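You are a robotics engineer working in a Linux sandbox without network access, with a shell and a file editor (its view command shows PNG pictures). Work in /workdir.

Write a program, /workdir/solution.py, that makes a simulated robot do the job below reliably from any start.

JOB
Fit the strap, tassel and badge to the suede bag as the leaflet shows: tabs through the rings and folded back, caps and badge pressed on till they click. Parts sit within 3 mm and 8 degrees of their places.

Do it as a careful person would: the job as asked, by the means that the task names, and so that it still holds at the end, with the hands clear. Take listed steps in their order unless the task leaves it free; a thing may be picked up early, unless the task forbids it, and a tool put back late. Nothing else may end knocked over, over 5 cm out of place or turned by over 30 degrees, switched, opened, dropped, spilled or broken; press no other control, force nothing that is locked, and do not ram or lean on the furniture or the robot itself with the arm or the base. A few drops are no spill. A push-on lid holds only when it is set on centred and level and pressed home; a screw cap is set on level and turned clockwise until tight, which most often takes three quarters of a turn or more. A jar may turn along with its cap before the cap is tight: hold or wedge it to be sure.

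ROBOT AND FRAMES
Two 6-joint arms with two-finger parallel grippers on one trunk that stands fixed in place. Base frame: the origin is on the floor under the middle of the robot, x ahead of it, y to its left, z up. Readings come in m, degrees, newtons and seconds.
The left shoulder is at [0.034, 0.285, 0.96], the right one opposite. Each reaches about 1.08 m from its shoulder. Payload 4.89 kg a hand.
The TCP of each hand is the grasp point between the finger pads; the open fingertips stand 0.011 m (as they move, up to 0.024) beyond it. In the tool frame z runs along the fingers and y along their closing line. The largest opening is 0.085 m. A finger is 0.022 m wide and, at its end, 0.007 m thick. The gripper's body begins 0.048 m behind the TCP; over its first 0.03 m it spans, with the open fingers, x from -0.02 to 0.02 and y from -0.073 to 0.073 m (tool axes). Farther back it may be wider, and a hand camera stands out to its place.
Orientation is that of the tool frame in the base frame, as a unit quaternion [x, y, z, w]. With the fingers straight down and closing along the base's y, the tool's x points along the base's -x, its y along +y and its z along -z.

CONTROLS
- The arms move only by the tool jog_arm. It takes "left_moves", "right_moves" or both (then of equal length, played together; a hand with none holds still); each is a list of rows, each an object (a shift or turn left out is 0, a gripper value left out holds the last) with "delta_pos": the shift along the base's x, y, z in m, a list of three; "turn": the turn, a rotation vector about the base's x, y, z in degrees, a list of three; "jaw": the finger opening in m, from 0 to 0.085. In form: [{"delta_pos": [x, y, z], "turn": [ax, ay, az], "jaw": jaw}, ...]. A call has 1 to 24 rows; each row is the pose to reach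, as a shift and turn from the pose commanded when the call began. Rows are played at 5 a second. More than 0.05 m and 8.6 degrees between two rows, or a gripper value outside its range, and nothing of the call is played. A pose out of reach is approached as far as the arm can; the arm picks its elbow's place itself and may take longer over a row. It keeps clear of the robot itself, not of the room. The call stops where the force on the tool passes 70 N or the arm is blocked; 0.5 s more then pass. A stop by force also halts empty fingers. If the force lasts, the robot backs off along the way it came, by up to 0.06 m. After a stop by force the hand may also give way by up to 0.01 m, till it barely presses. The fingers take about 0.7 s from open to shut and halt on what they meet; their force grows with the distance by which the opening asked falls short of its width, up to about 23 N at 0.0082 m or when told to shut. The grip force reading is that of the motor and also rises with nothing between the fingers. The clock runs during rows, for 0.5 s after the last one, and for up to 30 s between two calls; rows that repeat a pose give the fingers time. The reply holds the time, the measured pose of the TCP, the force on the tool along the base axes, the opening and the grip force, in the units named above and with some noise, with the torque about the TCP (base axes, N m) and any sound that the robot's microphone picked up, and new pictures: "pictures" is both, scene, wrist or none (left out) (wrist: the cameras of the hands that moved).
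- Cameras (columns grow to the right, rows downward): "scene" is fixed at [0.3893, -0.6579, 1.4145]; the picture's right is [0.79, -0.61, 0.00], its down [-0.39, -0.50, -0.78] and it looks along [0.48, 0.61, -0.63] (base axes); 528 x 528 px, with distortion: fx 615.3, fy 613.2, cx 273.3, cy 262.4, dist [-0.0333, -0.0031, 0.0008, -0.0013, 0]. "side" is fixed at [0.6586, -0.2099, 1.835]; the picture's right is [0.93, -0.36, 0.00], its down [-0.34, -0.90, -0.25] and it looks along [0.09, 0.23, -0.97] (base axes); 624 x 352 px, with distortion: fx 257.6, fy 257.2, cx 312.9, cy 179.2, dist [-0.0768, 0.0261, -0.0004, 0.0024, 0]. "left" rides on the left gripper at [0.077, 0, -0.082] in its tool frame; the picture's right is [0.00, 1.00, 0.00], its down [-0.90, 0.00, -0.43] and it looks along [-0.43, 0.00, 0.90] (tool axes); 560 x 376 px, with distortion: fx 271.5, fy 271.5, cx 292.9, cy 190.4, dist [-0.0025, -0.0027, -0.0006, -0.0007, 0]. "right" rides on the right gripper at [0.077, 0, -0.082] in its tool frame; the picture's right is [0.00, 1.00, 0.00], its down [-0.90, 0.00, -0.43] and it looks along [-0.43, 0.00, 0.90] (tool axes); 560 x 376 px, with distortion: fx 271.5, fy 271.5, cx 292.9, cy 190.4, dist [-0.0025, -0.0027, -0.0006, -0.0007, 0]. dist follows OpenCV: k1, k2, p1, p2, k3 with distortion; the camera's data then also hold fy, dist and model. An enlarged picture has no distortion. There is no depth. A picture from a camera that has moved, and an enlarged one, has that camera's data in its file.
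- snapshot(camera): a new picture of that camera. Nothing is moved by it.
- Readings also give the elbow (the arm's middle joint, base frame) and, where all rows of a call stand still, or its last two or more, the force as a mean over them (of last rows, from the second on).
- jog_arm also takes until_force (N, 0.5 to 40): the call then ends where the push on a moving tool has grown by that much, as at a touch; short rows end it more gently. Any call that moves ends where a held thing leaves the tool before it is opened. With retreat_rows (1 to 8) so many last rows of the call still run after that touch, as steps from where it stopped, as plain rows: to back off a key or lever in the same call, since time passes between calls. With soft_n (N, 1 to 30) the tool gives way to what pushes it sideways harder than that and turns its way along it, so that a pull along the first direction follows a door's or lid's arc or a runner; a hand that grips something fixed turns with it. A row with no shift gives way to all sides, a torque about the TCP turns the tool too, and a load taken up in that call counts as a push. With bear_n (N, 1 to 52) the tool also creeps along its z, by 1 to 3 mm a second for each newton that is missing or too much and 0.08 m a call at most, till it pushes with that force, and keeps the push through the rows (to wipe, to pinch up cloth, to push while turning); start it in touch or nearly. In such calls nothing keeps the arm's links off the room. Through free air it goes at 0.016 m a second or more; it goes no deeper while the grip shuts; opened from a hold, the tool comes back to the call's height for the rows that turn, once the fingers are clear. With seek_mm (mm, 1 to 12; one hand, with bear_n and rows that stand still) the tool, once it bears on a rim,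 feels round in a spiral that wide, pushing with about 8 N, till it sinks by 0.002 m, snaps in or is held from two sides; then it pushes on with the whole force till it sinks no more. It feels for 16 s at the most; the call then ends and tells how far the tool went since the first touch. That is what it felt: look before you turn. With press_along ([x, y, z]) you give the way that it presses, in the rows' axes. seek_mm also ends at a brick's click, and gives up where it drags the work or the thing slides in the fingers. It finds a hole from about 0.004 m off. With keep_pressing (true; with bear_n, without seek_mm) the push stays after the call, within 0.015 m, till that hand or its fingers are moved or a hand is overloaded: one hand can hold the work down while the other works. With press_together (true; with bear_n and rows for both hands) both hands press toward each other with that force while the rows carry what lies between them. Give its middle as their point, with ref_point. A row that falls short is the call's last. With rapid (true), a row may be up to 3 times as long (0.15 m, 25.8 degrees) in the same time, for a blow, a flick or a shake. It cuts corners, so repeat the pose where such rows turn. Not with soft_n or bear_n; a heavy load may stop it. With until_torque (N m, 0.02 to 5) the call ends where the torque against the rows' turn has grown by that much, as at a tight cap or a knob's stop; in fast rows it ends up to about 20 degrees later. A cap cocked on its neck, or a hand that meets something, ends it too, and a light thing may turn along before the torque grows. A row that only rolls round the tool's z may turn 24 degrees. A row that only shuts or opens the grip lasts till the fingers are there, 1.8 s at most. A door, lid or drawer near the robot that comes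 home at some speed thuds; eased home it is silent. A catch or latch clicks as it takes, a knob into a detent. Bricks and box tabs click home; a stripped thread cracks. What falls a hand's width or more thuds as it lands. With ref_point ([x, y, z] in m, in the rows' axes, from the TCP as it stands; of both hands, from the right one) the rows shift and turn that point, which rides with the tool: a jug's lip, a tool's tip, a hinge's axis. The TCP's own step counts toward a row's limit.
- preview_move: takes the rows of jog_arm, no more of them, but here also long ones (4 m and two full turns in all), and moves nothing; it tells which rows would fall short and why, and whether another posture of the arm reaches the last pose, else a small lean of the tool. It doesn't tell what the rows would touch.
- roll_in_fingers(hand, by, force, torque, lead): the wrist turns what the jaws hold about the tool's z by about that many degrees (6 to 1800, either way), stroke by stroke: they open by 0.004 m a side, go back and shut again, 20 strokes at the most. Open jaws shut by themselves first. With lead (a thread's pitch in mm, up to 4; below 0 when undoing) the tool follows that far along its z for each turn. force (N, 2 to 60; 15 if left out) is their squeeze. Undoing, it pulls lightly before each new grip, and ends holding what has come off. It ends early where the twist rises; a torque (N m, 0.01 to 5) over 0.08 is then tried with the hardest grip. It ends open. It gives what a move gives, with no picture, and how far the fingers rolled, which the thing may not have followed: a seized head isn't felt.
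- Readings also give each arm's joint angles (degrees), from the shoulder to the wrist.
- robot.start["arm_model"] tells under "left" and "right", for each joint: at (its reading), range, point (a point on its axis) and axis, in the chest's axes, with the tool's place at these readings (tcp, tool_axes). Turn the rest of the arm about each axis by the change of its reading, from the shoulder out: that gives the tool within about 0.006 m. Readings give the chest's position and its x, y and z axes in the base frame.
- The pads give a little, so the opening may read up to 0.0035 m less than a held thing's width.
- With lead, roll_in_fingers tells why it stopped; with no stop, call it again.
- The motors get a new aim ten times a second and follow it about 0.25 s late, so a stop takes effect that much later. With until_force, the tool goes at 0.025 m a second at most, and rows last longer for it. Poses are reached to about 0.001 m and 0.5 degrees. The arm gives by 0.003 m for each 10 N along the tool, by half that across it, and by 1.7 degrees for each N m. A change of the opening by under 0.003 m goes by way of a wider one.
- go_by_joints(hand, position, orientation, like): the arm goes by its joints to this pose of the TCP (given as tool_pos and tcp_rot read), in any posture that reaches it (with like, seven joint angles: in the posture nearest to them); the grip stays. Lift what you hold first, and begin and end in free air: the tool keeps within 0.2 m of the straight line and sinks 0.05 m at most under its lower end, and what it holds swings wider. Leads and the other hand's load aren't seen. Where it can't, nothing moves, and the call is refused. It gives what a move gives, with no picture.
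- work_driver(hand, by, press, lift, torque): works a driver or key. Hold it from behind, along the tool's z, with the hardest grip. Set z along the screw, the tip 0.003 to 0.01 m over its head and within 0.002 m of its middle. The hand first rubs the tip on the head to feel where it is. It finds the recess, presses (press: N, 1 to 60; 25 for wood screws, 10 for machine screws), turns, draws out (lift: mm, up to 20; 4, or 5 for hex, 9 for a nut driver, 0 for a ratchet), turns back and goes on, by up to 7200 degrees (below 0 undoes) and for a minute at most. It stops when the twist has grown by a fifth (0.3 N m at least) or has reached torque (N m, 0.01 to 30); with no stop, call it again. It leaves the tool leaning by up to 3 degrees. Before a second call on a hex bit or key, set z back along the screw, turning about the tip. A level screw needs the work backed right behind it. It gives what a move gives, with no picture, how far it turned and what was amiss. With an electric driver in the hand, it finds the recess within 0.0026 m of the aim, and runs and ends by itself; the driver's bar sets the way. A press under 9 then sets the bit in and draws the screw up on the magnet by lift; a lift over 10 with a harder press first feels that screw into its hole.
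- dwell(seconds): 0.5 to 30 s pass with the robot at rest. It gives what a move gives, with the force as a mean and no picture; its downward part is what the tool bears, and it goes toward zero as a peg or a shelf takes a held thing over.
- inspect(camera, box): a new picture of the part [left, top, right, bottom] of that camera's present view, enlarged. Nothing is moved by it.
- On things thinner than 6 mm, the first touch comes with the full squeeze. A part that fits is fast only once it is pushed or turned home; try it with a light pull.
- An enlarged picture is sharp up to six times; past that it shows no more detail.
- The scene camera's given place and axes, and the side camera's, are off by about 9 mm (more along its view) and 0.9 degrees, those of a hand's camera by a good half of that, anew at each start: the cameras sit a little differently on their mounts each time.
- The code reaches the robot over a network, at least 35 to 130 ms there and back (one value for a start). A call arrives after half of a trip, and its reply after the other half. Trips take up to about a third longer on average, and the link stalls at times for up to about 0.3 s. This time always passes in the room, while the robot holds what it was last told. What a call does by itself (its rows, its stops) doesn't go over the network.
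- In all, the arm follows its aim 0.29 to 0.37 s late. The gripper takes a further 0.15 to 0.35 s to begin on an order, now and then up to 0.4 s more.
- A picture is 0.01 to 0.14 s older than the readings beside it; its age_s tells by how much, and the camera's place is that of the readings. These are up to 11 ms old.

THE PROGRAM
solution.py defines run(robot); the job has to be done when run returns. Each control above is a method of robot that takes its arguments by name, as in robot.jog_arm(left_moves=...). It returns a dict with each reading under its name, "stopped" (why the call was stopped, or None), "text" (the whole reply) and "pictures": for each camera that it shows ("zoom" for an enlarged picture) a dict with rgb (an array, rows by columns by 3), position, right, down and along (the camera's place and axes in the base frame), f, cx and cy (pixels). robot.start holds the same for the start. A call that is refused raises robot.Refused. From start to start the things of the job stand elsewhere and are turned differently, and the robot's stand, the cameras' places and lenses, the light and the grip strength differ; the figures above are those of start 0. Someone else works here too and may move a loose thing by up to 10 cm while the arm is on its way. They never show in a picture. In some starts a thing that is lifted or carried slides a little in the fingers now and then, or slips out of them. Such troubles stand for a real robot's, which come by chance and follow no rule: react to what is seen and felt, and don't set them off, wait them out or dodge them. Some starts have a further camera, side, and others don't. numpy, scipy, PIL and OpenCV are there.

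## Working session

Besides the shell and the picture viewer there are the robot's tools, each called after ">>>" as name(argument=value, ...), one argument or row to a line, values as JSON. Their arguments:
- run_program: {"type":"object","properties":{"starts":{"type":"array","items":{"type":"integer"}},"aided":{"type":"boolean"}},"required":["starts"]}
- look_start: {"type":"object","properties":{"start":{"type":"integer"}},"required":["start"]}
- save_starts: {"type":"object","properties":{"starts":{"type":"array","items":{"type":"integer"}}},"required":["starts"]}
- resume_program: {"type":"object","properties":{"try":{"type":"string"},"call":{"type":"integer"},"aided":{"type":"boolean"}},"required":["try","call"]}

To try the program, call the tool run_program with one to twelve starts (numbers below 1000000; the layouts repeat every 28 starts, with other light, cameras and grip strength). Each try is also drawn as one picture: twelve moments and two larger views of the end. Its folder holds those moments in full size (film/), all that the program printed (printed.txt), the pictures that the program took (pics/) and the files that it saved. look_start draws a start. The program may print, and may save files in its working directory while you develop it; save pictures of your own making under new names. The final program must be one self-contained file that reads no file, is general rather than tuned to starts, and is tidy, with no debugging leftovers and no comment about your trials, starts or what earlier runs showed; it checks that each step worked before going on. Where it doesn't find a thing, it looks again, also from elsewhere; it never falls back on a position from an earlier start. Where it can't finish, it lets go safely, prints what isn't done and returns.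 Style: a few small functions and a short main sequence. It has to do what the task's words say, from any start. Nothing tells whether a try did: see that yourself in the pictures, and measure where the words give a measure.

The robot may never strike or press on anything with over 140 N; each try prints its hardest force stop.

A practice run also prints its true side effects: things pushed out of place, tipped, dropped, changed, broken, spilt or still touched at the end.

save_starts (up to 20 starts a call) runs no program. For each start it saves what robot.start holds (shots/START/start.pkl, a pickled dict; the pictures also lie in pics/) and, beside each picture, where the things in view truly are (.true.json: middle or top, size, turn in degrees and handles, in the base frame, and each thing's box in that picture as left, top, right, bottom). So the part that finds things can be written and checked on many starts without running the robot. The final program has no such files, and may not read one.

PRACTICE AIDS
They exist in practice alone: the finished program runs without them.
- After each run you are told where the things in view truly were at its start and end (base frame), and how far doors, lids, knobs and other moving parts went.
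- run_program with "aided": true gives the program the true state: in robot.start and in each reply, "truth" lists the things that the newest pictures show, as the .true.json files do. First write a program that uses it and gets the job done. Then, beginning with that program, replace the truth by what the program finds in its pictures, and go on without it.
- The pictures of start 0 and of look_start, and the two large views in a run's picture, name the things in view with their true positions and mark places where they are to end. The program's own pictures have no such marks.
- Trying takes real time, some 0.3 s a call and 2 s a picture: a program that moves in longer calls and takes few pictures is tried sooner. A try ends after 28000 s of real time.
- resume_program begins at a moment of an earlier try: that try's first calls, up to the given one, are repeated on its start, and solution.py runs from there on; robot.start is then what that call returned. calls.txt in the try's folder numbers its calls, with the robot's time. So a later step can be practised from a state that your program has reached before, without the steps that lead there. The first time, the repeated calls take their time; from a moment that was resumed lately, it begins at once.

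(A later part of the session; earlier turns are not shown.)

```bash
cd /workdir && ls && wc -l src/*.py && cat build.sh && cat src/a_motion.py
```

```text
bak
build.sh
dev
pics
runs
shots
solution.py
src
src_old
start0
v
  267 src/a_motion.py
   69 src/b_shapes.py
  158 src/c_things.py
  191 src/d_vision.py
  160 src/e_bench.py
  238 src/f_finding.py
   81 src/f_strap.py
  180 src/g_handling.py
   86 src/h_layout.py
  174 src/i_steps.py
 1604 total
#!/bin/sh
cd /workdir; cat src/*.py "$@" > solution.py; python -c "import ast;ast.parse(open('solution.py').read())"; python -m pyflakes solution.py 2>/dev/null | head
"""Fits the strap, the tassel and the badge to the suede bag, in the order of the leaflet."""
import itertools
from collections import namedtuple

import cv2
import numpy as np
from scipy import ndimage
from scipy.optimize import least_squares
from scipy.spatial.transform import Rotation


class Setback(Exception):
    """A step did not work out."""


# ---------------------------------------------------------------- frames

UP = np.array([0.0, 0.0, 1.0])


def shift(x=0.0, y=0.0, z=0.0):
    offset = np.stack(np.broadcast_arrays(x, y, z), -1)
    pose = np.tile(np.eye(4), (*offset.shape[:-1], 1, 1))
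    pose[..., :3, 3] = offset
    return pose


def turn(x=0.0, y=0.0, z=0.0):
    """The pose of a rotation vector, in degrees."""
    vector = np.radians(np.stack(np.broadcast_arrays(x, y, z), -1))
    pose = np.tile(np.eye(4), (vector.size // 3, 1, 1))
    pose[:, :3, :3] = Rotation.from_rotvec(vector.reshape(-1, 3)).as_matrix()
    return pose.reshape(*vector.shape[:-1], 4, 4)


def inverse(pose):
    return np.linalg.inv(pose)


def every(*choices):
    """All products of one pose out of each choice."""
    poses = np.eye(4)[None]
    for choice in choices:
        poses = (poses[:, None] @ np.reshape(choice, (-1, 4, 4))).reshape(-1, 4, 4)
    return poses


def carry(pose, points):
    """Points given in the frame of a pose, or of each of many poses."""
    origin = pose[:3, 3] if pose.ndim == 2 else pose[:, None, :3, 3]
    return np.asarray(points, float) @ np.swapaxes(pose[..., :3, :3], -1, -2) + origin


def turn_between(start, goal):
    """The rotation vector from one pose to another, in degrees about the base's axes."""
    return Rotation.from_matrix(goal[..., :3, :3] @ start[:3, :3].T).as_rotvec(degrees=True)


def gap(one, other):
    return np.linalg.norm((one - other)[..., :3, 3], axis=-1)


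def angle(one, other):
    return np.linalg.norm(turn_between(one, other), axis=-1)


def bearing(vector):
    return np.degrees(np.arctan2(vector[..., 1], vector[..., 0]))


def heading(pose):
    return bearing(pose[..., 1]) - 90


def tilt(pose):
    return np.degrees(np.arccos(np.clip(pose[..., 2, 2], -1, 1)))


def wrapped(degrees):
    return (degrees + 180) % 360 - 180


def unit(vector):
    return vector / (np.linalg.norm(vector, axis=-1, keepdims=True) + 1e-12)


def raised(pose, by):
    return shift(z=by) @ pose


def at_height(pose, z):
    return raised(pose, z - pose[..., 2, 3])


def pointing(yaw, lean=0.0):
    """Fingers down, the camera behind them as seen along yaw, the tips swung ahead by lean."""
    return turn(z=yaw) @ turn(y=180 - np.asarray(lean))


def grid(xs, ys, zs):
    return np.array(list(itertools.product(*map(np.atleast_1d, (xs, ys, zs)))), float)


# ---------------------------------------------------------------- the robot

ARM_BASE = np.array([0.06, 0.42, 0.96])
ARM_SPAN, WRIST_OFFSET, WRIST_LINK, HAND_LENGTH = 0.811, 0.134, 0.1, 0.242
ROLL_LIMIT, WIDEST = 172, 0.085
ROW_SHIFT, ROW_TURN, MOST_ROWS = 0.046, 8.2, 24
MOUNT = shift(0.077, 0, -0.082) @ turn(y=-25.47) @ turn(z=90)


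def tip_length(width):
    """How far the fingertips stand beyond the TCP at an opening."""
    return np.interp(width, [0, 0.02, 0.045, 0.065, WIDEST], [0.0242, 0.024, 0.0217, 0.0175, 0.011])


def finger_sections(width, margin=0.0):
    """Rings of points round each finger, from its tip to the palm, in the tool's frame."""
    tip, inner = tip_length(width), width / 2
    sections = [(tip + margin, 0.011, inner, inner + 0.007), (tip - 0.003, 0.011, inner, inner + 0.0075),
                (tip - 0.014, 0.011, inner, inner + 0.013), (tip - 0.039, 0.011, inner, inner + 0.02),
                (tip - 0.043, 0.018, inner, inner + 0.028), (-0.05, 0.02, 0.012, max(inner + 0.031, 0.066))]
    finger = np.array([grid(np.linspace(-1, 1, 4) * (half + margin), [near - margin, far + margin], z)
                       for z, half, near, far in sections])
    return finger, finger * (1, -1, 1)


def hand_hull(*widths):
    """Points on the outside of a hand and its camera, with the fingers at each of the openings."""
    fingers = [finger for width in widths for finger in finger_sections(width)]
    halfway = [(finger[1:-1] + finger[2:]) / 2 for finger in fingers]
    body = carry(turn(z=np.arange(0, 360, 30)), [(0.045, 0, -0.08), (0.055, 0, -0.15), (0.07, 0, -0.25)])
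    camera = carry(MOUNT, grid([-0.021, 0, 0.021], [-0.021, 0, 0.021], [0.003, -0.023]))
    plug = grid(-0.062, [-0.02, 0, 0.02], [-0.077, -0.125])
    return np.vstack([points.reshape(-1, 3) for points in (*fingers, *halfway, body, camera, plug)])


def camera_pose(picture):
    pose = shift(*picture["position"])
    pose[:3, :3] = Rotation.from_matrix(np.transpose([picture[key] for key in ("right", "down", "along")])).as_matrix()
    return pose


class Body:
    """The robot's controls and its two hands."""

    def __init__(self, robot):
        self.robot = robot
        self.left, self.right = Hand(self, "left", 1), Hand(self, "right", -1)
        self.hands = (self.left, self.right)

    def call(self, name, **arguments):
        try:
            reply = getattr(self.robot, name)(**arguments)
        except self.robot.Refused as refusal:
            raise Setback(f"{name} was refused: {refusal}") from refusal
        for hand in self.hands:
            if hand.side + "_tool_pos" in reply:
                hand.read(reply)
        return reply

    def play(self, routes, jaw=None, **options):
        """Plays a list of poses for each hand, together; returns the last reply."""
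        count = max(map(len, routes.values()))
        origin = {hand: hand.pose for hand in routes}
        for first in range(0, count, MOST_ROWS):
            moves = {}
            for hand, poses in routes.items():
                part = [poses[min(i, len(poses) - 1)] for i in range(first, min(count, first + MOST_ROWS))]
                moves[hand.side + "_moves"] = [
                    {"delta_pos": (pose - origin[hand])[:3, 3].tolist(),
                     "turn": turn_between(origin[hand], pose).tolist(),
                     **({} if jaw is None else {"jaw": float(jaw)})} for pose in part]
                origin[hand] = part[-1]
            reply = self.call("jog_arm", **moves, **options)
            if reply["stopped"]:
                break
        return reply


class Hand:
    """One arm with its gripper and its camera."""

    def __init__(self, body, side, sign):
        self.body, self.side, self.sign = body, side, sign
        self.base = ARM_BASE * (1, sign, 1)
        self.rest = shift(0.6, 0.36 * sign, 1.17) @ pointing(0, 10)
        self.read(body.robot.start)
        self.lens = body.robot.start["pictures"][side]
        self.offset = shift(*(self.pose - camera_pose(self.lens) @ inverse(MOUNT))[:3, 3])
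        self.mount, self.cast = MOUNT, np.zeros(2)
        self.load = None

    def read(self, reply):
        self.pose = shift(*reply[self.side + "_tool_pos"])
        self.pose[:3, :3] = Rotation.from_quat(reply[self.side + "_tcp_rot"]).as_matrix()
        self.width = reply[self.side + "_width"]

    def wrist(self, position, along):
        """The forearm's end as seen from the arm's base, the elbow's axis and the way of the wrist's link."""
        middle = position - HAND_LENGTH * along - self.base
        x, y = middle[..., 0], middle[..., 1]
        swing = np.arctan2(y, x) + self.sign * np.arcsin(np.minimum(1.0, WRIST_OFFSET / np.hypot(x, y)))
        across = np.stack([-np.sin(swing), np.cos(swing), 0 * swing], -1)
        link = unit(np.cross(along, across))
        return middle - WRIST_LINK * link + self.sign * WRIST_OFFSET * across, across, link

    def roll(self, pose):
        link = self.wrist(pose[..., :3, 3], pose[..., :3, 2])[2]
        return np.degrees(np.arctan2(np.sum(link * pose[..., :3, 1], -1), -np.sum(link * pose[..., :3, 0], -1)))

    def rolled(self, position, along, roll):
        """The tool's pose at a position, with the fingers along a direction and the wrist so rolled."""
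        link = self.wrist(position, along)[2]
        pose = shift(*position.T)
        pose[..., :3, :3] = np.stack([-link, np.cross(link, along), along], -1)
        return pose @ turn(z=roll)

    def spare_reach(self, pose):
        return ARM_SPAN - np.linalg.norm(self.wrist(pose[..., :3, 3], pose[..., :3, 2])[0], axis=-1)

    def reaches(self, pose, spare=0.006):
        """Whether the arm can take a pose with its forearm well above the table."""
        forearm_end, across, _ = self.wrist(pose[..., :3, 3], pose[..., :3, 2])
        return ((self.spare_reach(pose) > spare) & (np.abs(self.roll(pose)) < ROLL_LIMIT)
                & (np.abs(np.sum(across * pose[..., :3, 2], -1)) < 0.85) & (forearm_end[..., 2] > -0.13))

    def between(self, start, goal, count):
        """Poses on the straight way, with the wrist rolling the way round that its joint allows."""
        position, along = (np.linspace(start[:3, i], goal[:3, i], count + 1) for i in (3, 2))
        return self.rolled(position, unit(along), np.linspace(self.roll(start), self.roll(goal), count + 1))

    def route(self, *poses, step=ROW_SHIFT):
        """Poses a row apart along the way through the given ones."""
        rows = []
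        for start, goal in zip([self.pose, *poses], poses):
            coarse = self.between(start, goal, 5)
            sweep = 5 * max(angle(*pair) for pair in zip(coarse, coarse[1:]))
            rows.extend(self.between(start, goal, int(max(gap(start, goal) / step, sweep / ROW_TURN)) + 1)[1:])
        return rows

    def move(self, *poses, step=ROW_SHIFT, **options):
        return self.body.play({self: self.route(*poses, step=step)}, **options)

    def ease(self, goal, within, **options):
        """Moves slowly to a pose nearby, and makes up for what the arm misses it by."""
        for _ in range(4):
            if self.move(goal, goal, step=0.006, **options)["stopped"] or gap(self.pose, goal) < within:
                break

    def set_jaw(self, jaw):
        return self.body.call("jog_arm", **{self.side + "_moves": [{"jaw": float(jaw)}]})

    def look(self, point=None, span=0.0):
        """The camera's whole view, or an enlarged one that spans a length round a point."""
        size = np.array(self.lens["rgb"].shape[1::-1])
        middle = half = size / 2
        if point is not None:
            local = carry(inverse(self.pose @ self.mount), point)
            scale = self.lens["f"] / max(local[2], 0.01)
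            half = half * np.clip(scale * span / size[1], 1 / 6, 1)
            middle = np.clip(scale * local[:2] + (self.lens["cx"], self.lens["cy"]), half, size - half)
        box = [round(value) for value in (*(middle - half), *(middle + half))]
        view = View(self, self.body.call("inspect", camera=self.side, box=box)["pictures"]["zoom"])
        self.pose = view.tool
        return view
```

```bash
cd /workdir && cat src/b_shapes.py src/c_things.py
```

```text
# ---------------------------------------------------------------- outlines

# An outline is a table of samples: place (3), direction (3), outward direction (3), the radius of
# the rounding, and the least and most that the outward direction may face the eye for it to show.

def line(start, end, outward=(0, 0, 0), radius=0.0, facing=(-1, 1), pitch=0.003):
    start, end = np.array(start, float), np.array(end, float)
    count = max(1, round(np.linalg.norm(end - start) / pitch + 0.01))
    places = start + np.outer((np.arange(count) + 0.5) / count, end - start)
    rest = [*unit(end - start), *unit(np.array(outward, float)), radius, *facing]
    return np.hstack([places, np.tile(rest, (count, 1))])


def wire(points, radius, pitch=0.003):
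    """Both flanks of a round wire."""
    return np.vstack([line(*ends[::way], radius=radius, pitch=pitch)
                      for ends in zip(points, points[1:]) for way in (1, -1)])


def block(low, high, rounding=0.0, pitch=0.003):
    """A box: a sharp one shows every edge in sight, a rounded one only its silhouette."""
    middle, half = np.add(low, high) / 2, np.abs(np.subtract(high, low)) / 2 - rounding
    edges = []
    for axis, first, second in itertools.product(range(3), (-1, 1), (-1, 1)):
        along, outward = np.roll([1, 0, 0], axis), np.roll([0, first, second], axis)
        edges.append(line(middle + half * (outward - along), middle + half * (outward + along), outward,
                          rounding, (-0.71, 0.71 if rounding else 1), pitch))
    return np.vstack(edges)


def hoop(radius, z, slope=90.0, facing=(0.2, 1), count=24):
    """A circle about the z axis, on a surface whose normal rises by slope."""
    around = (np.arange(count) + 0.5) * 2 * np.pi / count
    spoke = np.column_stack([np.cos(around), np.sin(around), np.zeros(count)])
    outward = np.cos(np.radians(slope)) * spoke + np.sin(np.radians(slope)) * UP
    return np.hstack([radius * spoke + z * UP, np.cross(UP, spoke), outward, np.tile([0, *facing], (count, 1))])


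def placed(pose, outline):
    turned = [outline[:, i:i + 3] @ pose[:3, :3].T for i in (3, 6)]
    return np.hstack([carry(pose, outline[:, :3]), *turned, outline[:, 9:]])


def has(points, face=(0, 0, 0), wanted=1):
    """Points that should show a colour; given a face, only to an eye in front of it."""
    return np.hstack([points[:, :3], np.tile([*face, 0.4 * np.linalg.norm(face), wanted], (len(points), 1))])


def lacks(points, face=(0, 0, 0)):
    return has(points, face, wanted=0)


class Shape:
    """The look of a thing: its outline, and groups of points that have or lack a colour."""

    def __init__(self, *outlines, probes):
        self.outline = table = np.vstack(outlines).astype(np.float32)
        self.place, self.along, self.outward = table[:, 0:3], table[:, 3:6], table[:, 6:9]
        self.radius, self.least, self.most = table[:, 9:].T
        self.probes = [(colour, np.vstack(points)) for colour, *points in probes]

    def rim(self, eyes):
        """For each eye, in the shape's frame: the points of the outline and which of them show."""
        normal = unit(np.cross(self.along, self.place - eyes[:, None].astype(np.float32)))
        facing = -np.sum(np.cross(normal, self.along) * self.outward, -1)
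        normal *= np.where(np.sum(normal * self.outward, -1) < 0, -1, 1)[..., None]
        return self.place + self.radius[:, None] * normal, (facing >= self.least) & (facing <= self.most)


# ---------------------------------------------------------------- the things of the job

TABLE = 0.74
BOARD_TOP, RAIL_TOP, BAG_TOP = TABLE + 0.009, TABLE + 0.018, TABLE + 0.056
STUD_TOP = 0.0135


class Tab:
    """A tab of the bag. In the frame of its root it folds toward -y, and its part lies toward +y."""

    def __init__(self, name, root, length, studs):
        self.name, self.root, self.length = name, root, length
        self.studs = [at_height(root @ shift(y=-distance), 0) for distance in studs]
        base = block((-0.0123, -0.0125, -0.0067), (0.0123, 0.0005 - length, -0.0015))
        stud = np.vstack([hoop(0.0016, STUD_TOP - 0.0012, 45, (-0.7, 1), 12), wire([(0, 0, 0.009), (0, 0, 0.012)], 0.00165, 0.001)])
        self.base = np.vstack([placed(root, base), *(placed(pose, stud) for pose in self.studs)])
        blade = block((-0.0122, -0.00135, 0), (0.0122, 0.00135, length))
        holes = [placed(shift(z=distance + 0.001) @ turn(x=side), hoop(0.0032, 0.00135, facing=(0.4, 1), count=12))
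                 for distance in studs for side in (90, -90)]
        self.shape = Shape(blade[blade[:, 2] > 0.001], *holes,
                           probes=[("leather", has(grid([-0.008, 0.008], 0, np.linspace(0.3, 0.9, 5) * length)))])

    def blade(self, fold):
        return self.root @ turn(x=fold)


# A hold: a frame whose y is the closing line, the width across it, and the points where the pads should bear.
Hold = namedtuple("Hold", "frame width contact")
# A kind of loose part: its look, points that enclose it, the colour it is spotted by and where that is on it,
# its poses on level ground, its holds, and the turns that leave it as it was.
Part = namedtuple("Part", "name shape hull colour heart rests holds twins")


class Seat:
    """The place of a part on the bag."""

    def __init__(self, name, part, pose, tab=None):
        self.name, self.part, self.pose, self.tab = name, part, pose, tab


def d_ring(bar, upto):
    arc = [(0.01685 * np.cos(a), bar + 0.0112 + 0.0167 * np.sin(a), 0) for a in np.radians(np.arange(0, upto + 1, 10))]
    side = np.array([(0.01685, bar + 0.002, 0), *arc])
    return np.vstack([wire(points, 0.0016) for points in (side, side * (-1, 1, 1), [(-0.015, bar, 0), (0.015, bar, 0)])])


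def bag_shape(*more):
    piping = [[(-0.105, y, -0.004), (0.105, y, -0.004)] for y in (0.1032, -0.1093)]
    piping += [[(side * 0.1397, -0.07, -0.004), (side * 0.152, 0.08, -0.004)] for side in (1, -1)]
    band = [line((-0.105, y, 0.0006), (0.105, y, 0.0006), pitch=0.004) for y in (-0.0647, -0.0901)]
    band += [line((side * 0.1199, -0.066, 0.0006), (side * 0.1177, -0.08, 0.0006)) for side in (1, -1)]
    plate = placed(PLATE, block((-0.0161, -0.0061, 0.0003), (0.0161, 0.0061, 0.0035)))
    return Shape(*(wire(ends, 0.00155, 0.007) for ends in piping), *band, plate, *(tab.base for tab in TABS), *more,
                 probes=[("suede", has(grid([-0.125, -0.05, -0.03, 0.03, 0.05, 0.125], np.linspace(-0.05, 0.085, 5), 0))),
                         ("leather", has(grid(np.linspace(-0.1, 0.1, 9), -0.078, 0)), has(grid([-0.09, 0.09], 0.043, 0.005)))])


def cap_shape():
    profile = [(0.007, 0, 0.002), (0.0055, 0, 0.0034), (0.003, 0, 0.0046), (0, 0, 0.005)]
    ribs = np.vstack([line(low, high, np.cross((0, 1, 0), np.subtract(high, low)), facing=(-0.1, 0.1), pitch=0.0015)
                      for low, high in zip(profile, profile[1:])])
    return Shape(hoop(0.00697, -0.005, -45, (-0.71, 1), 36), hoop(0.007, 0.002, 22, (-0.38, 1), 36),
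                 hoop(0.0022, -0.005, -90, count=20), wire([(0, 0, -0.0045), (0, 0, 0.0015)], 0.007, 0.0012),
                 *(placed(turn(z=around), ribs) for around in range(0, 360, 30)),
                 probes=[("chrome", has(grid([-0.003, 0, 0.003], [-0.003, 0, 0.003], 0))), ("chrome", lacks(hoop(0.012, 0)))])


def lettering(z):
    """The straight strokes of the word on the badge."""
    stems = [((x + side, -0.0015, z), (x + side, 0.002, z)) for x in (-0.0074, -0.0036, -0.0016, 0.00375, 0.0094)
             for side in (-0.00045, 0.00045)]
    bars = [((x, y + side, z), (x + 0.003, y + side, z)) for x in (-0.001, 0.01) for y in (-0.0023, 0, 0.0023)
            for side in (-0.0004, 0.0004)]
    return np.vstack([line(*ends, UP, facing=(0.3, 1), pitch=0.0018) for ends in stems + bars])


def patch(length, low, high):
    return grid(np.linspace(-length / 2, length / 2, 5), 0, np.linspace(low, high, 6))


FAR_TAB = Tab("right-hand tab", shift(0.09, 0.075, 0.007), 0.0564, (0.021, 0.043))
NEAR_TAB = Tab("left-hand tab", shift(-0.09, 0.075, 0.007), 0.0564, (0.021, 0.043))
MIDDLE_TAB = Tab("middle tab", shift(0, 0.029, 0.007) @ turn(z=180), 0.0372, (0.024,))
STRAP_TABS, TABS = (FAR_TAB, NEAR_TAB), (FAR_TAB, NEAR_TAB, MIDDLE_TAB)
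PLATE = shift(0.0749, -0.0369, 0)
BAG = bag_shape()
BAG_CORNERS = np.array([(side * x, y, 0) for side in (1, -1) for x, y in
                        ((0.11, -0.111), (0.139, -0.092), (0.156, 0.092), (0.135, 0.12))])

RAILS = [((-0.075, y - 0.007, 0), (0.075, y + 0.007, RAIL_TOP - BOARD_TOP)) for y in (0.011, 0.0812)]
BOARD = Shape(block((-0.1, -0.1197, -0.009), (0.1, 0.1197, 0), 0.0005, 0.008), *(block(*rail, pitch=0.008) for rail in RAILS),
              probes=[("wood", has(grid(np.linspace(-0.085, 0.085, 5), np.linspace(-0.105, 0.105, 6), 0))),
                      ("wood", lacks(grid([-0.115, 0.115], [-0.08, 0, 0.08], -0.009)),
                       lacks(grid([-0.07, 0, 0.07], [-0.135, 0.135], -0.009)))])

RIVET = (0, 0.0128, 0)
RING = Part(
    "strap ring",
    Shape(d_ring(-0.032, 40), block((-0.0118, -0.0088, -0.0048), (0.0118, 0.033, 0.0048), 0.002),
          placed(shift(*RIVET), hoop(0.0036, 0.0066, facing=(-0.05, 1), count=16)),
          probes=[("leather", has(grid([-0.009, 0.009], [-0.006, 0.003, 0.022, 0.03], 0))),
                  ("leather", lacks(grid([-0.008, 0, 0.008], [-0.016, -0.026], 0))),
                  ("leather", lacks(hoop(0.0015, 0.0066)[::3, :3] + RIVET, UP), has(hoop(0.0015, -0.005)[::3, :3] + RIVET, -UP))]),
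    hull=np.vstack([grid([-0.0184, 0.0184], [-0.033, -0.02], 0), grid([-0.012, 0.012], [-0.008, 0.033], [-0.005, 0.005])]),
    colour="leather", heart=shift(y=0.012),
    rests=shift(z=[0.005, 0.005, 0.016, 0.016, *[0.013] * 4]) @ turn(y=[0, 180, 90, -90, 45, -45, 135, -135]),
    holds=[Hold(shift(y=0.015) @ turn(z=90), 0.024, patch(0.016, -0.003, 0.004)),
           Hold(shift(y=0.02) @ turn(y=90) @ turn(z=90), 0.011, patch(0.016, -0.005, 0.005))],
    twins=shift())

# The strap is a chain of links. At ease it forms a bow: so much bends, twists and curves each link, from the left-hand ring on.
LINK, STRAP_END = 0.015, shift(y=0.025)
STRAP_AT_EASE = np.transpose([np.interp(np.arange(34), [0, 4, 7, 10, 23, 26, 29, 33], degrees) for degrees in
                              ([0, 0, 6, 9, 9, 6, 0, 0], [5, 9, 9, 0, 0, -9, -9, -5], [0, 0, -2, -3, -3, -2, 0, 0])])
STRAP_LINK = Shape(*(line((x, -LINK, 0), (x, 0, 0), pitch=LINK / 2) for x in (-0.012, 0.012)),
                   probes=[("strap", has(grid([-0.008, 0.008], [-0.008, 0], 0))),
                           ("grain", has(grid([-0.004, 0.004], -0.004, 0), UP)),
                           ("lining", has(grid([-0.004, 0.004], -0.004, 0), -UP))])

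TASSEL = Part(
    "tassel",
    Shape(d_ring(-0.042, 70), *(wire([(0, start, 0), (0, end, 0)], radius) for start, end, radius in
                                ((-0.015, -0.005, 0.00485), (0.002, 0.011, 0.0079), (0.013, 0.04, 0.0084))),
          placed(turn(x=-90), np.vstack([hoop(0.0079, 0.011, 0), hoop(0.0084, 0.0431, 0)])),
          probes=[("red", has(grid([-0.003, 0.003], [-0.01, 0.018, 0.025, 0.032, 0.039], 0))),
                  ("red", lacks(grid([-0.003, 0.003], [-0.03, 0.006], 0)))]),
    hull=np.vstack([grid([-0.0184, 0.0184], [-0.043, -0.03], 0), grid([-0.007, 0.007], [0, 0.043], [-0.007, 0.007])]),
    colour="red", heart=shift(y=0.027),
    rests=shift(z=[0.007, 0.012, 0.012]) @ turn(y=[0, 35, -35]),
    holds=[Hold(shift(y=0.014) @ turn(y=roll) @ turn(z=90), 0.0155, patch(0.016, -0.003, 0.003)) for roll in (0, 20, -20)],
    twins=shift())

BADGE = Part(
    "badge",
    Shape(block((-0.0189, -0.009, -0.0035), (0.0189, 0.009, 0.0038), 0.0012), lettering(0.0038),
          probes=[("brass", has(grid(np.linspace(-0.015, 0.015, 5), [-0.005, 0.005], 0.002)))]),
    hull=grid([-0.019, 0.019], [-0.009, 0.009], [-0.0035, 0.0035]),
    colour="brass", heart=shift(),
    rests=shift(z=[0.0035, 0.0035, 0.009, 0.009]) @ turn(x=[0, 180, 90, -90]),
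    holds=[Hold(shift(), 0.018, patch(0.016, -0.002, 0.003)), Hold(turn(z=90), 0.038, patch(0.008, -0.002, 0.002))],
    twins=shift())

CAP = Part(
    "cap", cap_shape(),
    hull=np.vstack([hoop(radius, z, count=12)[:, :3] for radius, z in ((0.007, -0.005), (0.007, 0.002), (0.002, 0.005))]),
    colour="chrome", heart=shift(),
    rests=shift(z=[0.005, 0.005, 0.007]) @ turn(y=[0, 180, 86]),
    holds=[*(Hold(shift(z=-0.001) @ turn(z=around), 0.0136, patch(0.003, -0.003, 0.003)) for around in range(0, 180, 15)),
           Hold(turn(x=90), 0.01, patch(0.003, -0.002, 0.002))],
    twins=turn(z=np.arange(0, 360, 10)))

RING_SEATS = [Seat(f"strap ring on the {tab.name}", RING, tab.root @ shift(0, 0.0262, -0.002), tab) for tab in STRAP_TABS]
TASSEL_SEAT = Seat("tassel", TASSEL, MIDDLE_TAB.root @ shift(0, 0.036, 0), MIDDLE_TAB)
CAP_SEATS = [Seat(f"cap {number} of the {tab.name}", CAP, raised(stud, 0.014))
             for tab in TABS for number, stud in enumerate(tab.studs, 1)]
BADGE_SEAT = Seat("badge", BADGE, raised(PLATE, 0.0045))
```

```bash
cd /workdir && cat src/d_vision.py src/e_bench.py
```

```text
# ---------------------------------------------------------------- pictures

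EDGE_BINS = 12
# Middle and spread of each colour, in log(red / blue) and log(green / mean of red and blue).
COLOURS = {"table": (-0.27, 0.03, 0.11, 0.06), "suede": (0.85, 0.08, 0.2, 0.06), "wood": (0.63, 0.12, 0.2, 0.06),
           "leather": (0.44, -0.05, 0.3, 0.06), "brass": (1.16, 0.39, 0.4, 0.13), "red": (1.1, -0.36, 0.4, 0.13),
           "chrome": (0.03, 0.08, 0.17, 0.17), "strap": (0.45, -0.01, 0.33, 0.08),
           "grain": (0.42, -0.045, 0.3, 0.04), "lining": (0.56, 0.035, 0.17, 0.035)}


def fill_hull(image, pixels, value):
    cv2.fillConvexPoly(image, cv2.convexHull(pixels.clip(-2e4, 2e4).round().astype(np.int32)), value)
    return image


def edge_points(logs):
    """The edges of a picture, to a fraction of a pixel: their places, their normals' angles, their weights."""
    smooth = cv2.GaussianBlur(logs, (0, 0), 0.8)
    dx, dy = (cv2.Scharr(smooth, cv2.CV_32F, i, 1 - i, scale=1 / 32) for i in (1, 0))
    xx, yy, xy = (dx * dx).mean(2), (dy * dy).mean(2), (dx * dy).mean(2)
    strength = np.sqrt(np.hypot(xx - yy, 2 * xy))
    grain, halo = max(0.008, 3.5 * np.percentile(strength, 40)), 0.2 * cv2.dilate(strength, np.ones((9, 9)))
    rows, columns = np.nonzero(strength > np.maximum(grain, halo))
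    angles = np.arctan2(2 * xy[rows, columns], (xx - yy)[rows, columns]) / 2
    normals = np.column_stack([np.cos(angles), np.sin(angles)])
    places = np.column_stack([columns, rows])
    foot, before, peak, after, other_foot = (ndimage.map_coordinates(strength, (places + k * normals).T[::-1], order=1)
                                             for k in (-2.5, -1, 0, 1, 2.5))
    rise = peak - np.minimum(foot, other_foot)
    crest = (peak > before) & (peak >= after) & (np.minimum(before, after) > 0) & (rise > np.maximum(grain, 0.45 * peak))
    offset = (after - before)[crest] / (2 * (2 * peak - before - after)[crest])
    return places[crest] + offset[:, None] * normals[crest], angles[crest], 1 / (1 + (0.015 / rise[crest]) ** 2)


class View:
    """A picture from a hand's camera, with its edges and colours."""

    def __init__(self, hand, picture):
        self.hand = hand
        self.tool = hand.offset @ camera_pose(picture) @ inverse(MOUNT)
        self.focal, self.centre = picture["f"], np.array([picture["cx"], picture["cy"]]) - 0.5
        red, green, blue = cv2.split(cv2.blur(np.log(np.asarray(picture["rgb"], np.float32) + 6), (3, 3)))
        self.tints = np.dstack([red - blue, green - (red + blue) / 2])
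        self.size = red.shape[::-1]
        self.clear = self.clear_of_fingers(hand.width)
        self.maps = {}
        places, angles, weights = edge_points(np.log(np.asarray(picture["rgb"], np.float32) + 25))
        keep = self.sample(self.clear, places)
        self.weights = np.append(weights[keep], 0)
        self.index_edges(places[keep], angles[keep])

    @property
    def pose(self):
        return self.tool @ self.hand.mount

    def pixels(self, points):
        """Where points in the camera's frame are in the picture."""
        return self.centre + self.focal * points[..., :2] / np.maximum(points[..., 2:], 0.01)

    def project(self, points):
        return self.pixels(carry(inverse(self.pose), points))

    def cells(self, pixels):
        return tuple(np.clip(pixels[..., i] + 0.5, 0, self.size[i] - 1).astype(int) for i in (1, 0))

    def sample(self, image, pixels):
        return image[self.cells(pixels)]

    def clear_of_fingers(self, width):
        clear = np.zeros(self.size[::-1], np.uint8)
        clear[2:-2, 2:-2] = 1
        for finger in finger_sections(width, margin=0.0005):
            sections = self.pixels(carry(inverse(self.hand.mount), finger))
            for pair in zip(sections, sections[1:]):
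                fill_hull(clear, np.vstack(pair), 0)
        return clear > 0

    def index_edges(self, places, angles):
        """Notes for each pixel and direction the nearest edge, and for each edge its plane through the eye."""
        normals = np.column_stack([np.cos(angles), np.sin(angles)])
        planes = unit(np.column_stack([normals, -np.sum(normals * (places - self.centre), 1) / self.focal]))
        self.places = np.vstack([places, [1e4, 1e4]]).astype(np.float32)
        self.planes = np.vstack([planes, [0, 0, 0]]).astype(np.float32)
        self.nearest = np.full((EDGE_BINS, *self.clear.shape), -1, np.int32)
        for k in range(EDGE_BINS):
            chosen = np.flatnonzero(np.abs(np.sin(angles - k * np.pi / EDGE_BINS)) < 0.29)
            if len(chosen):
                numbers = np.full(self.clear.shape, -1, np.int32)
                numbers[self.cells(places[chosen])] = chosen
                labels = cv2.distanceTransformWithLabels(np.uint8(numbers < 0), cv2.DIST_L2, 5,
                                                         labelType=cv2.DIST_LABEL_PIXEL)[1]
                self.nearest[k] = numbers[numbers >= 0][labels - 1]

    def colour(self, name):
        """How well each pixel has a colour, from 0 to 1."""
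        if name not in self.maps:
            misfit = np.sum(((self.tints - self.hand.cast - COLOURS[name][:2]) / COLOURS[name][2:]) ** 2, -1)
            self.maps[name] = self.clear / (1 + (misfit / 1.5) ** 2)
        return self.maps[name]

    def match(self, shape, poses):
        """For a shape at each pose: its outline in the camera's frame, which samples of it are in sight,
        and for each the nearest edge's plane, weight and distance."""
        local = (inverse(self.pose) @ poses).astype(np.float32)
        axes, origin = local[:, :3, :3].transpose(0, 2, 1), local[:, None, :3, 3]
        rim, shown = shape.rim(-(origin @ local[:, :3, :3])[:, 0])
        rim, along = rim @ axes + origin, shape.along @ axes
        course = along[..., :2] * rim[..., 2:] - rim[..., :2] * along[..., 2:]
        bins = np.rint(np.arctan2(course[..., 0], -course[..., 1]) * EDGE_BINS / np.pi).astype(int) % EDGE_BINS
        pixels = self.pixels(rim)
        rows, columns = self.cells(pixels)
        edges = self.nearest[bins, rows, columns]
        apart = np.maximum(np.linalg.norm(self.places[edges] - pixels, axis=-1) - 1, 0) * np.abs(rim[..., 2]) / self.focal
        planes = self.planes[edges]
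        miss = np.maximum(apart, np.abs(np.sum(planes * rim, -1)))
        return rim, shown & self.clear[rows, columns], planes, self.weights[edges], miss


# ---------------------------------------------------------------- fitting shapes to pictures

def colour_likeness(shape, views, poses):
    """How well the colours at each pose are the shape's, from 0 to 1."""
    shares = []
    for colour, probes in shape.probes:
        points, normals = carry(poses, probes[:, :3]), probes[:, 3:6] @ poses[:, :3, :3].transpose(0, 2, 1)
        fitting, probed = 0.35, 0.5
        for view in views:
            pixels = view.project(points)
            in_sight = view.sample(view.clear, pixels) & (np.sum(normals * unit(view.pose[:3, 3] - points), -1) >= probes[:, 6])
            fitting = fitting + np.sum(in_sight * (1 - np.abs(view.sample(view.colour(colour), pixels) - probes[:, 7])), 1)
            probed = probed + in_sight.sum(1)
        shares.append(fitting / probed)
    return np.exp(np.mean(np.log(shares), 0))


def likeness(shape, views, poses, tolerance):
    """How well the pictures show a shape at each pose, from 0 to 1."""
    poses = np.reshape(poses, (-1, 4, 4))
    if len(poses) > 200:
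        return np.concatenate([likeness(shape, views, batch, tolerance) for batch in batches(poses, 200)])
    found, sought = 0.0, 0.0
    for view in views:
        _, shown, _, weights, miss = view.match(shape, poses)
        found = found + np.sum(shown * weights / (1 + (miss / tolerance) ** 2), 1)
        sought = sought + shown.sum(1) + 12 * shown.any(1)
    return found / np.maximum(sought, 1) * colour_likeness(shape, views, poses)


def settle(shape, views, poses, freedom, tolerances, axes=np.eye(4)):
    """Draws each pose to the nearest edges. freedom is how far it may well shift (m) and turn (degrees)
    along and about the given axes."""
    poses = np.array(poses, float).reshape(-1, 4, 4)
    basis = np.kron(np.eye(2), axes[:3, :3]) * [*freedom[:3], *np.radians(freedom[3:])]
    gone = np.zeros((len(poses), 6, 1))
    for tolerance in tolerances:
        stiffness, pull = np.tile(np.eye(6), (len(poses), 1, 1)), -gone
        for view in views:
            rim, shown, planes, weights, miss = view.match(shape, poses)
            normals, levers = planes @ view.pose[:3, :3].T, carry(view.pose, rim) - poses[:, None, :3, 3]
            slopes = np.concatenate([normals, np.cross(levers, normals)], -1) @ basis
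            weighted = slopes.transpose(0, 2, 1) * (shown * weights * (tolerance / (tolerance ** 2 + miss ** 2)) ** 2)[:, None]
            stiffness = stiffness + weighted @ slopes
            pull = pull - weighted @ np.sum(planes * rim, -1, keepdims=True)
        step = np.linalg.solve(stiffness, pull)
        gone += step
        twist = step[..., 0] @ basis.T
        poses[:, :3, :3] = Rotation.from_rotvec(twist[:, 3:]).as_matrix() @ poses[:, :3, :3]
        poses[:, :3, 3] += twist[:, :3]
    return poses


def search(shape, views, seeds, freedom, reach, tolerance, axes=np.eye(4)):
    """The likeness and pose of the best fit, from seeds that are off by up to reach."""
    poses = np.reshape(seeds, (-1, 4, 4))
    for keep, tolerances in zip((60, 20, 8), np.split(np.geomspace(reach, tolerance, 12), 3)):
        scores = likeness(shape, views, poses, tolerances[0])
        poses = settle(shape, views, poses[np.argsort(-scores)[:keep]], freedom, tolerances, axes)
    scores = likeness(shape, views, poses, tolerance)
    return scores.max(), poses[scores.argmax()]


def batches(items, size):
    return [items[first:first + size] for first in range(0, len(items), size)]


def scattered(poses, spread, step, heights=0.0):
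    """Copies of poses, shifted over a square."""
    span = np.arange(-spread, spread + step / 2, step)
    return every(shift(*grid(span, span, heights).T), poses)


# ---------------------------------------------------------------- the bench

CELL = 0.002
CELLS = np.stack(np.meshgrid(np.arange(0.4, 1.2, CELL), np.arange(-0.9, 0.9, CELL), TABLE, indexing="ij"), -1)[:, :, 0]
BOARD_CORNERS = grid([-0.1, 0.1], [-0.12, 0.12], 0)


def plan_pixels(points):
    """The columns and rows of points on a plan of the work area."""
    return (points[..., 1::-1] - CELLS[0, 0, 1::-1]) / CELL


def on_plan(plan, points):
    column, row = np.moveaxis(plan_pixels(points) + 0.5, -1, 0).astype(int)
    return plan[row.clip(0, plan.shape[0] - 1), column.clip(0, plan.shape[1] - 1)]


def pile(heights, points):
    """Raises a plan of heights to the top of a convex thing."""
    covered = fill_hull(np.zeros(heights.shape, np.uint8), plan_pixels(points), 1) > 0
    heights[covered] = np.maximum(heights[covered], points[:, 2].max())


def standing(top):
    """The corners of a thing's top, with those under them on the table."""
    return np.vstack([top, top * (1, 1, 0) + TABLE * UP])


def widened(plan, margin):
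    return cv2.dilate(plan, cv2.getStructuringElement(cv2.MORPH_ELLIPSE, (2 * round(margin / CELL) + 1,) * 2))


def depth_within(region):
    return cv2.distanceTransform(np.uint8(region), cv2.DIST_L2, 5) * CELL


def clearance(heights, poses, hull):
    """How far a thing at each pose is above a plan of heights."""
    poses = np.reshape(poses, (-1, 4, 4))
    lots = (carry(batch, hull) for batch in batches(poses, 500))
    return np.concatenate([[], *(np.min(points[..., 2] - on_plan(heights, points), 1) for points in lots)])


def colour_plan(views, colour, cells, hidden_by=()):
    """The most that any picture shows of a colour at each cell; -1 where none shows the cell."""
    plans = []
    for view in views:
        image = np.where(view.clear, view.colour(colour), -1).astype(np.float32)
        for points in hidden_by:
            fill_hull(image, view.project(points), -1)
        plans.append(view.sample(image, view.project(cells)))
    return np.max(plans, 0)


def best_stretch(votes):
    sums = np.cumsum(votes)
    end = np.argmax(sums - np.minimum.accumulate(sums))
    return slice(end - np.argmin(sums[end::-1]), end + 1)


class Bench:
    """The robot, and what it knows of the table and of the work on it."""

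    def __init__(self, robot):
        self.body = Body(robot)
        self.bag = self.board = self.tall = self.lay = None
        self.table = self.clutter = np.zeros(CELLS.shape[:2], bool)
        self.folds = dict.fromkeys(TABS, 0.0)
        self.filled = []
        self.lead, self.duds = None, []    # where the part being fetched was last, and where none could be had

    def map_table(self, views):
        """Notes how far the table reaches and what else lies on it. What is broad, like the leaflet, is taken to be tall."""
        blue = colour_plan(views, "table", CELLS, [standing(carry(self.board, 1.04 * BOARD_CORNERS)), *self.bag_hulls()])
        votes = (blue >= 0) * (blue - 0.45)
        front = best_stretch(votes[:, np.abs(CELLS[0, :, 1]) < 0.55].sum(1)).start
        self.table = np.zeros_like(self.table)
        self.table[front:, best_stretch(votes[front:front + 150].sum(0))] = True
        other = (depth_within(self.table) > 0.006) & (blue >= 0) & (blue < 0.5)
        self.clutter = ndimage.binary_opening(other, np.ones((2, 2)))
        broad = np.float32(widened(np.uint8(depth_within(self.clutter) > 0.04), 0.07) * self.clutter)
        if broad.any():
            fill_hull(broad, plan_pixels(CELLS[broad > 0]), 1)
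        self.tall = TABLE + (2 * depth_within(broad)).clip(0, 0.3)

    def bag_hulls(self):
        return [standing(carry(self.bag, 1.04 * BAG_CORNERS)), *map(self.tab_hull, TABS)]

    def tab_hull(self, tab):
        return carry(self.bag @ tab.blade(self.folds[tab]), grid([-0.013, 0.013], [-0.006, 0.0014], [0, tab.length]))

    def ground(self):
        """A plan of the heights of what a part may lie on."""
        heights = np.full(CELLS.shape[:2], TABLE, np.float32)
        for corners in (BOARD_CORNERS, *(grid(*np.transpose(rail)) for rail in RAILS)):
            pile(heights, carry(self.board, corners))
        pile(heights, carry(self.bag, BAG_CORNERS))
        return heights

    def obstacles(self, margin, but=None):
        """A plan of the heights of what the hands must not strike."""
        heights = np.maximum(self.ground(), self.tall)
        for tab in TABS:
            pile(heights, self.tab_hull(tab))
            for stud in tab.studs:
                pile(heights, carry(self.bag @ stud, [STUD_TOP * UP]))
        for seat in self.filled:
            if seat is not but:
                pile(heights, carry(self.bag @ seat.pose, seat.part.hull * (1, 1, 1 if seat.tab is None else 0.3)))
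        return widened(heights, margin)

    def room(self):
        """A plan of how far bare table reaches round each cell."""
        return depth_within(self.table & ~self.clutter & (self.obstacles(0) < TABLE + 0.001))


# ---------------------------------------------------------------- getting about

def way_over(bench, hand, goal, headroom):
    """Rows to a pose in free air that pass over everything, no higher than they need be."""
    rows = np.array([hand.pose, *hand.route(goal, step=0.035)])
    hull = hand_hull(hand.width, 0.045)
    if hand.load:
        hull = np.vstack([hull, carry(inverse(hand.load.grip), hand.load.part.hull)])
    level = rows[:, 2, 3] + (headroom - clearance(bench.obstacles(0.03), rows, hull)).clip(0)
    rows = at_height(rows, np.minimum(np.maximum.accumulate(level), np.maximum.accumulate(level[::-1])[::-1]))
    rows[:, :3, 3] += (0.005 - hand.spare_reach(rows)).clip(0)[:, None] * 1.2 * unit((hand.base - rows[:, :3, 3]) * (1, 1, 0))
    return hand.route(*rows[gap(rows, hand.pose) > 1e-4], goal)


def travel(bench, hand, goal, jaw=None, headroom=0.018):
    park(bench, [other for other in bench.body.hands if other is not hand])
    expect_arrival(hand, bench.body.play({hand: way_over(bench, hand, goal, headroom)}, jaw), goal)


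def expect_arrival(hand, reply, goal):
    if hand.load and hand.width < hand.load.width - 0.004:
        raise Setback(f"the {hand.load.part.name} slipped out of the fingers")
    if reply["stopped"] or gap(hand.pose, goal) > 0.012:
        raise Setback(f"the {hand.side} hand did not get through: {reply['stopped']}")


def park(bench, hands):
    """Takes hands up and aside, where their cameras overlook the table."""
    routes = {hand: hand.route(at_height(hand.pose, max(hand.pose[2, 3], 0.92)), hand.rest)
              for hand in hands if gap(hand.pose, hand.rest) > 0.01 or angle(hand.pose, hand.rest) > 3}
    if routes:
        bench.body.play(routes, WIDEST)


def viewpoint(bench, hand, point, distance, roll=None, lean=0):
    """A pose from which the hand's camera sees a point, as near to a roll of the wrist and a lean as may be."""
    leans, rolls, backs = grid(np.arange(0, 51, 5), np.arange(-160, 161, 20), distance + np.array([0, 0.04, 0.1, 0.2])).T
    along = pointing(bearing(point - hand.base), leans)[:, :3, 2]
    poses = hand.rolled(point - backs[:, None] * along, along, rolls)
    cost = np.abs(leans - lean) + 0.5 * np.abs(rolls - (hand.roll(hand.pose) if roll is None else roll)) + 400 * backs
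    free = hand.reaches(poses, 0.012) & (clearance(bench.obstacles(0.02), poses, hand_hull(hand.width, WIDEST)) > 0.015)
    return poses[np.argmin(cost + 1e4 * ~free)]
```

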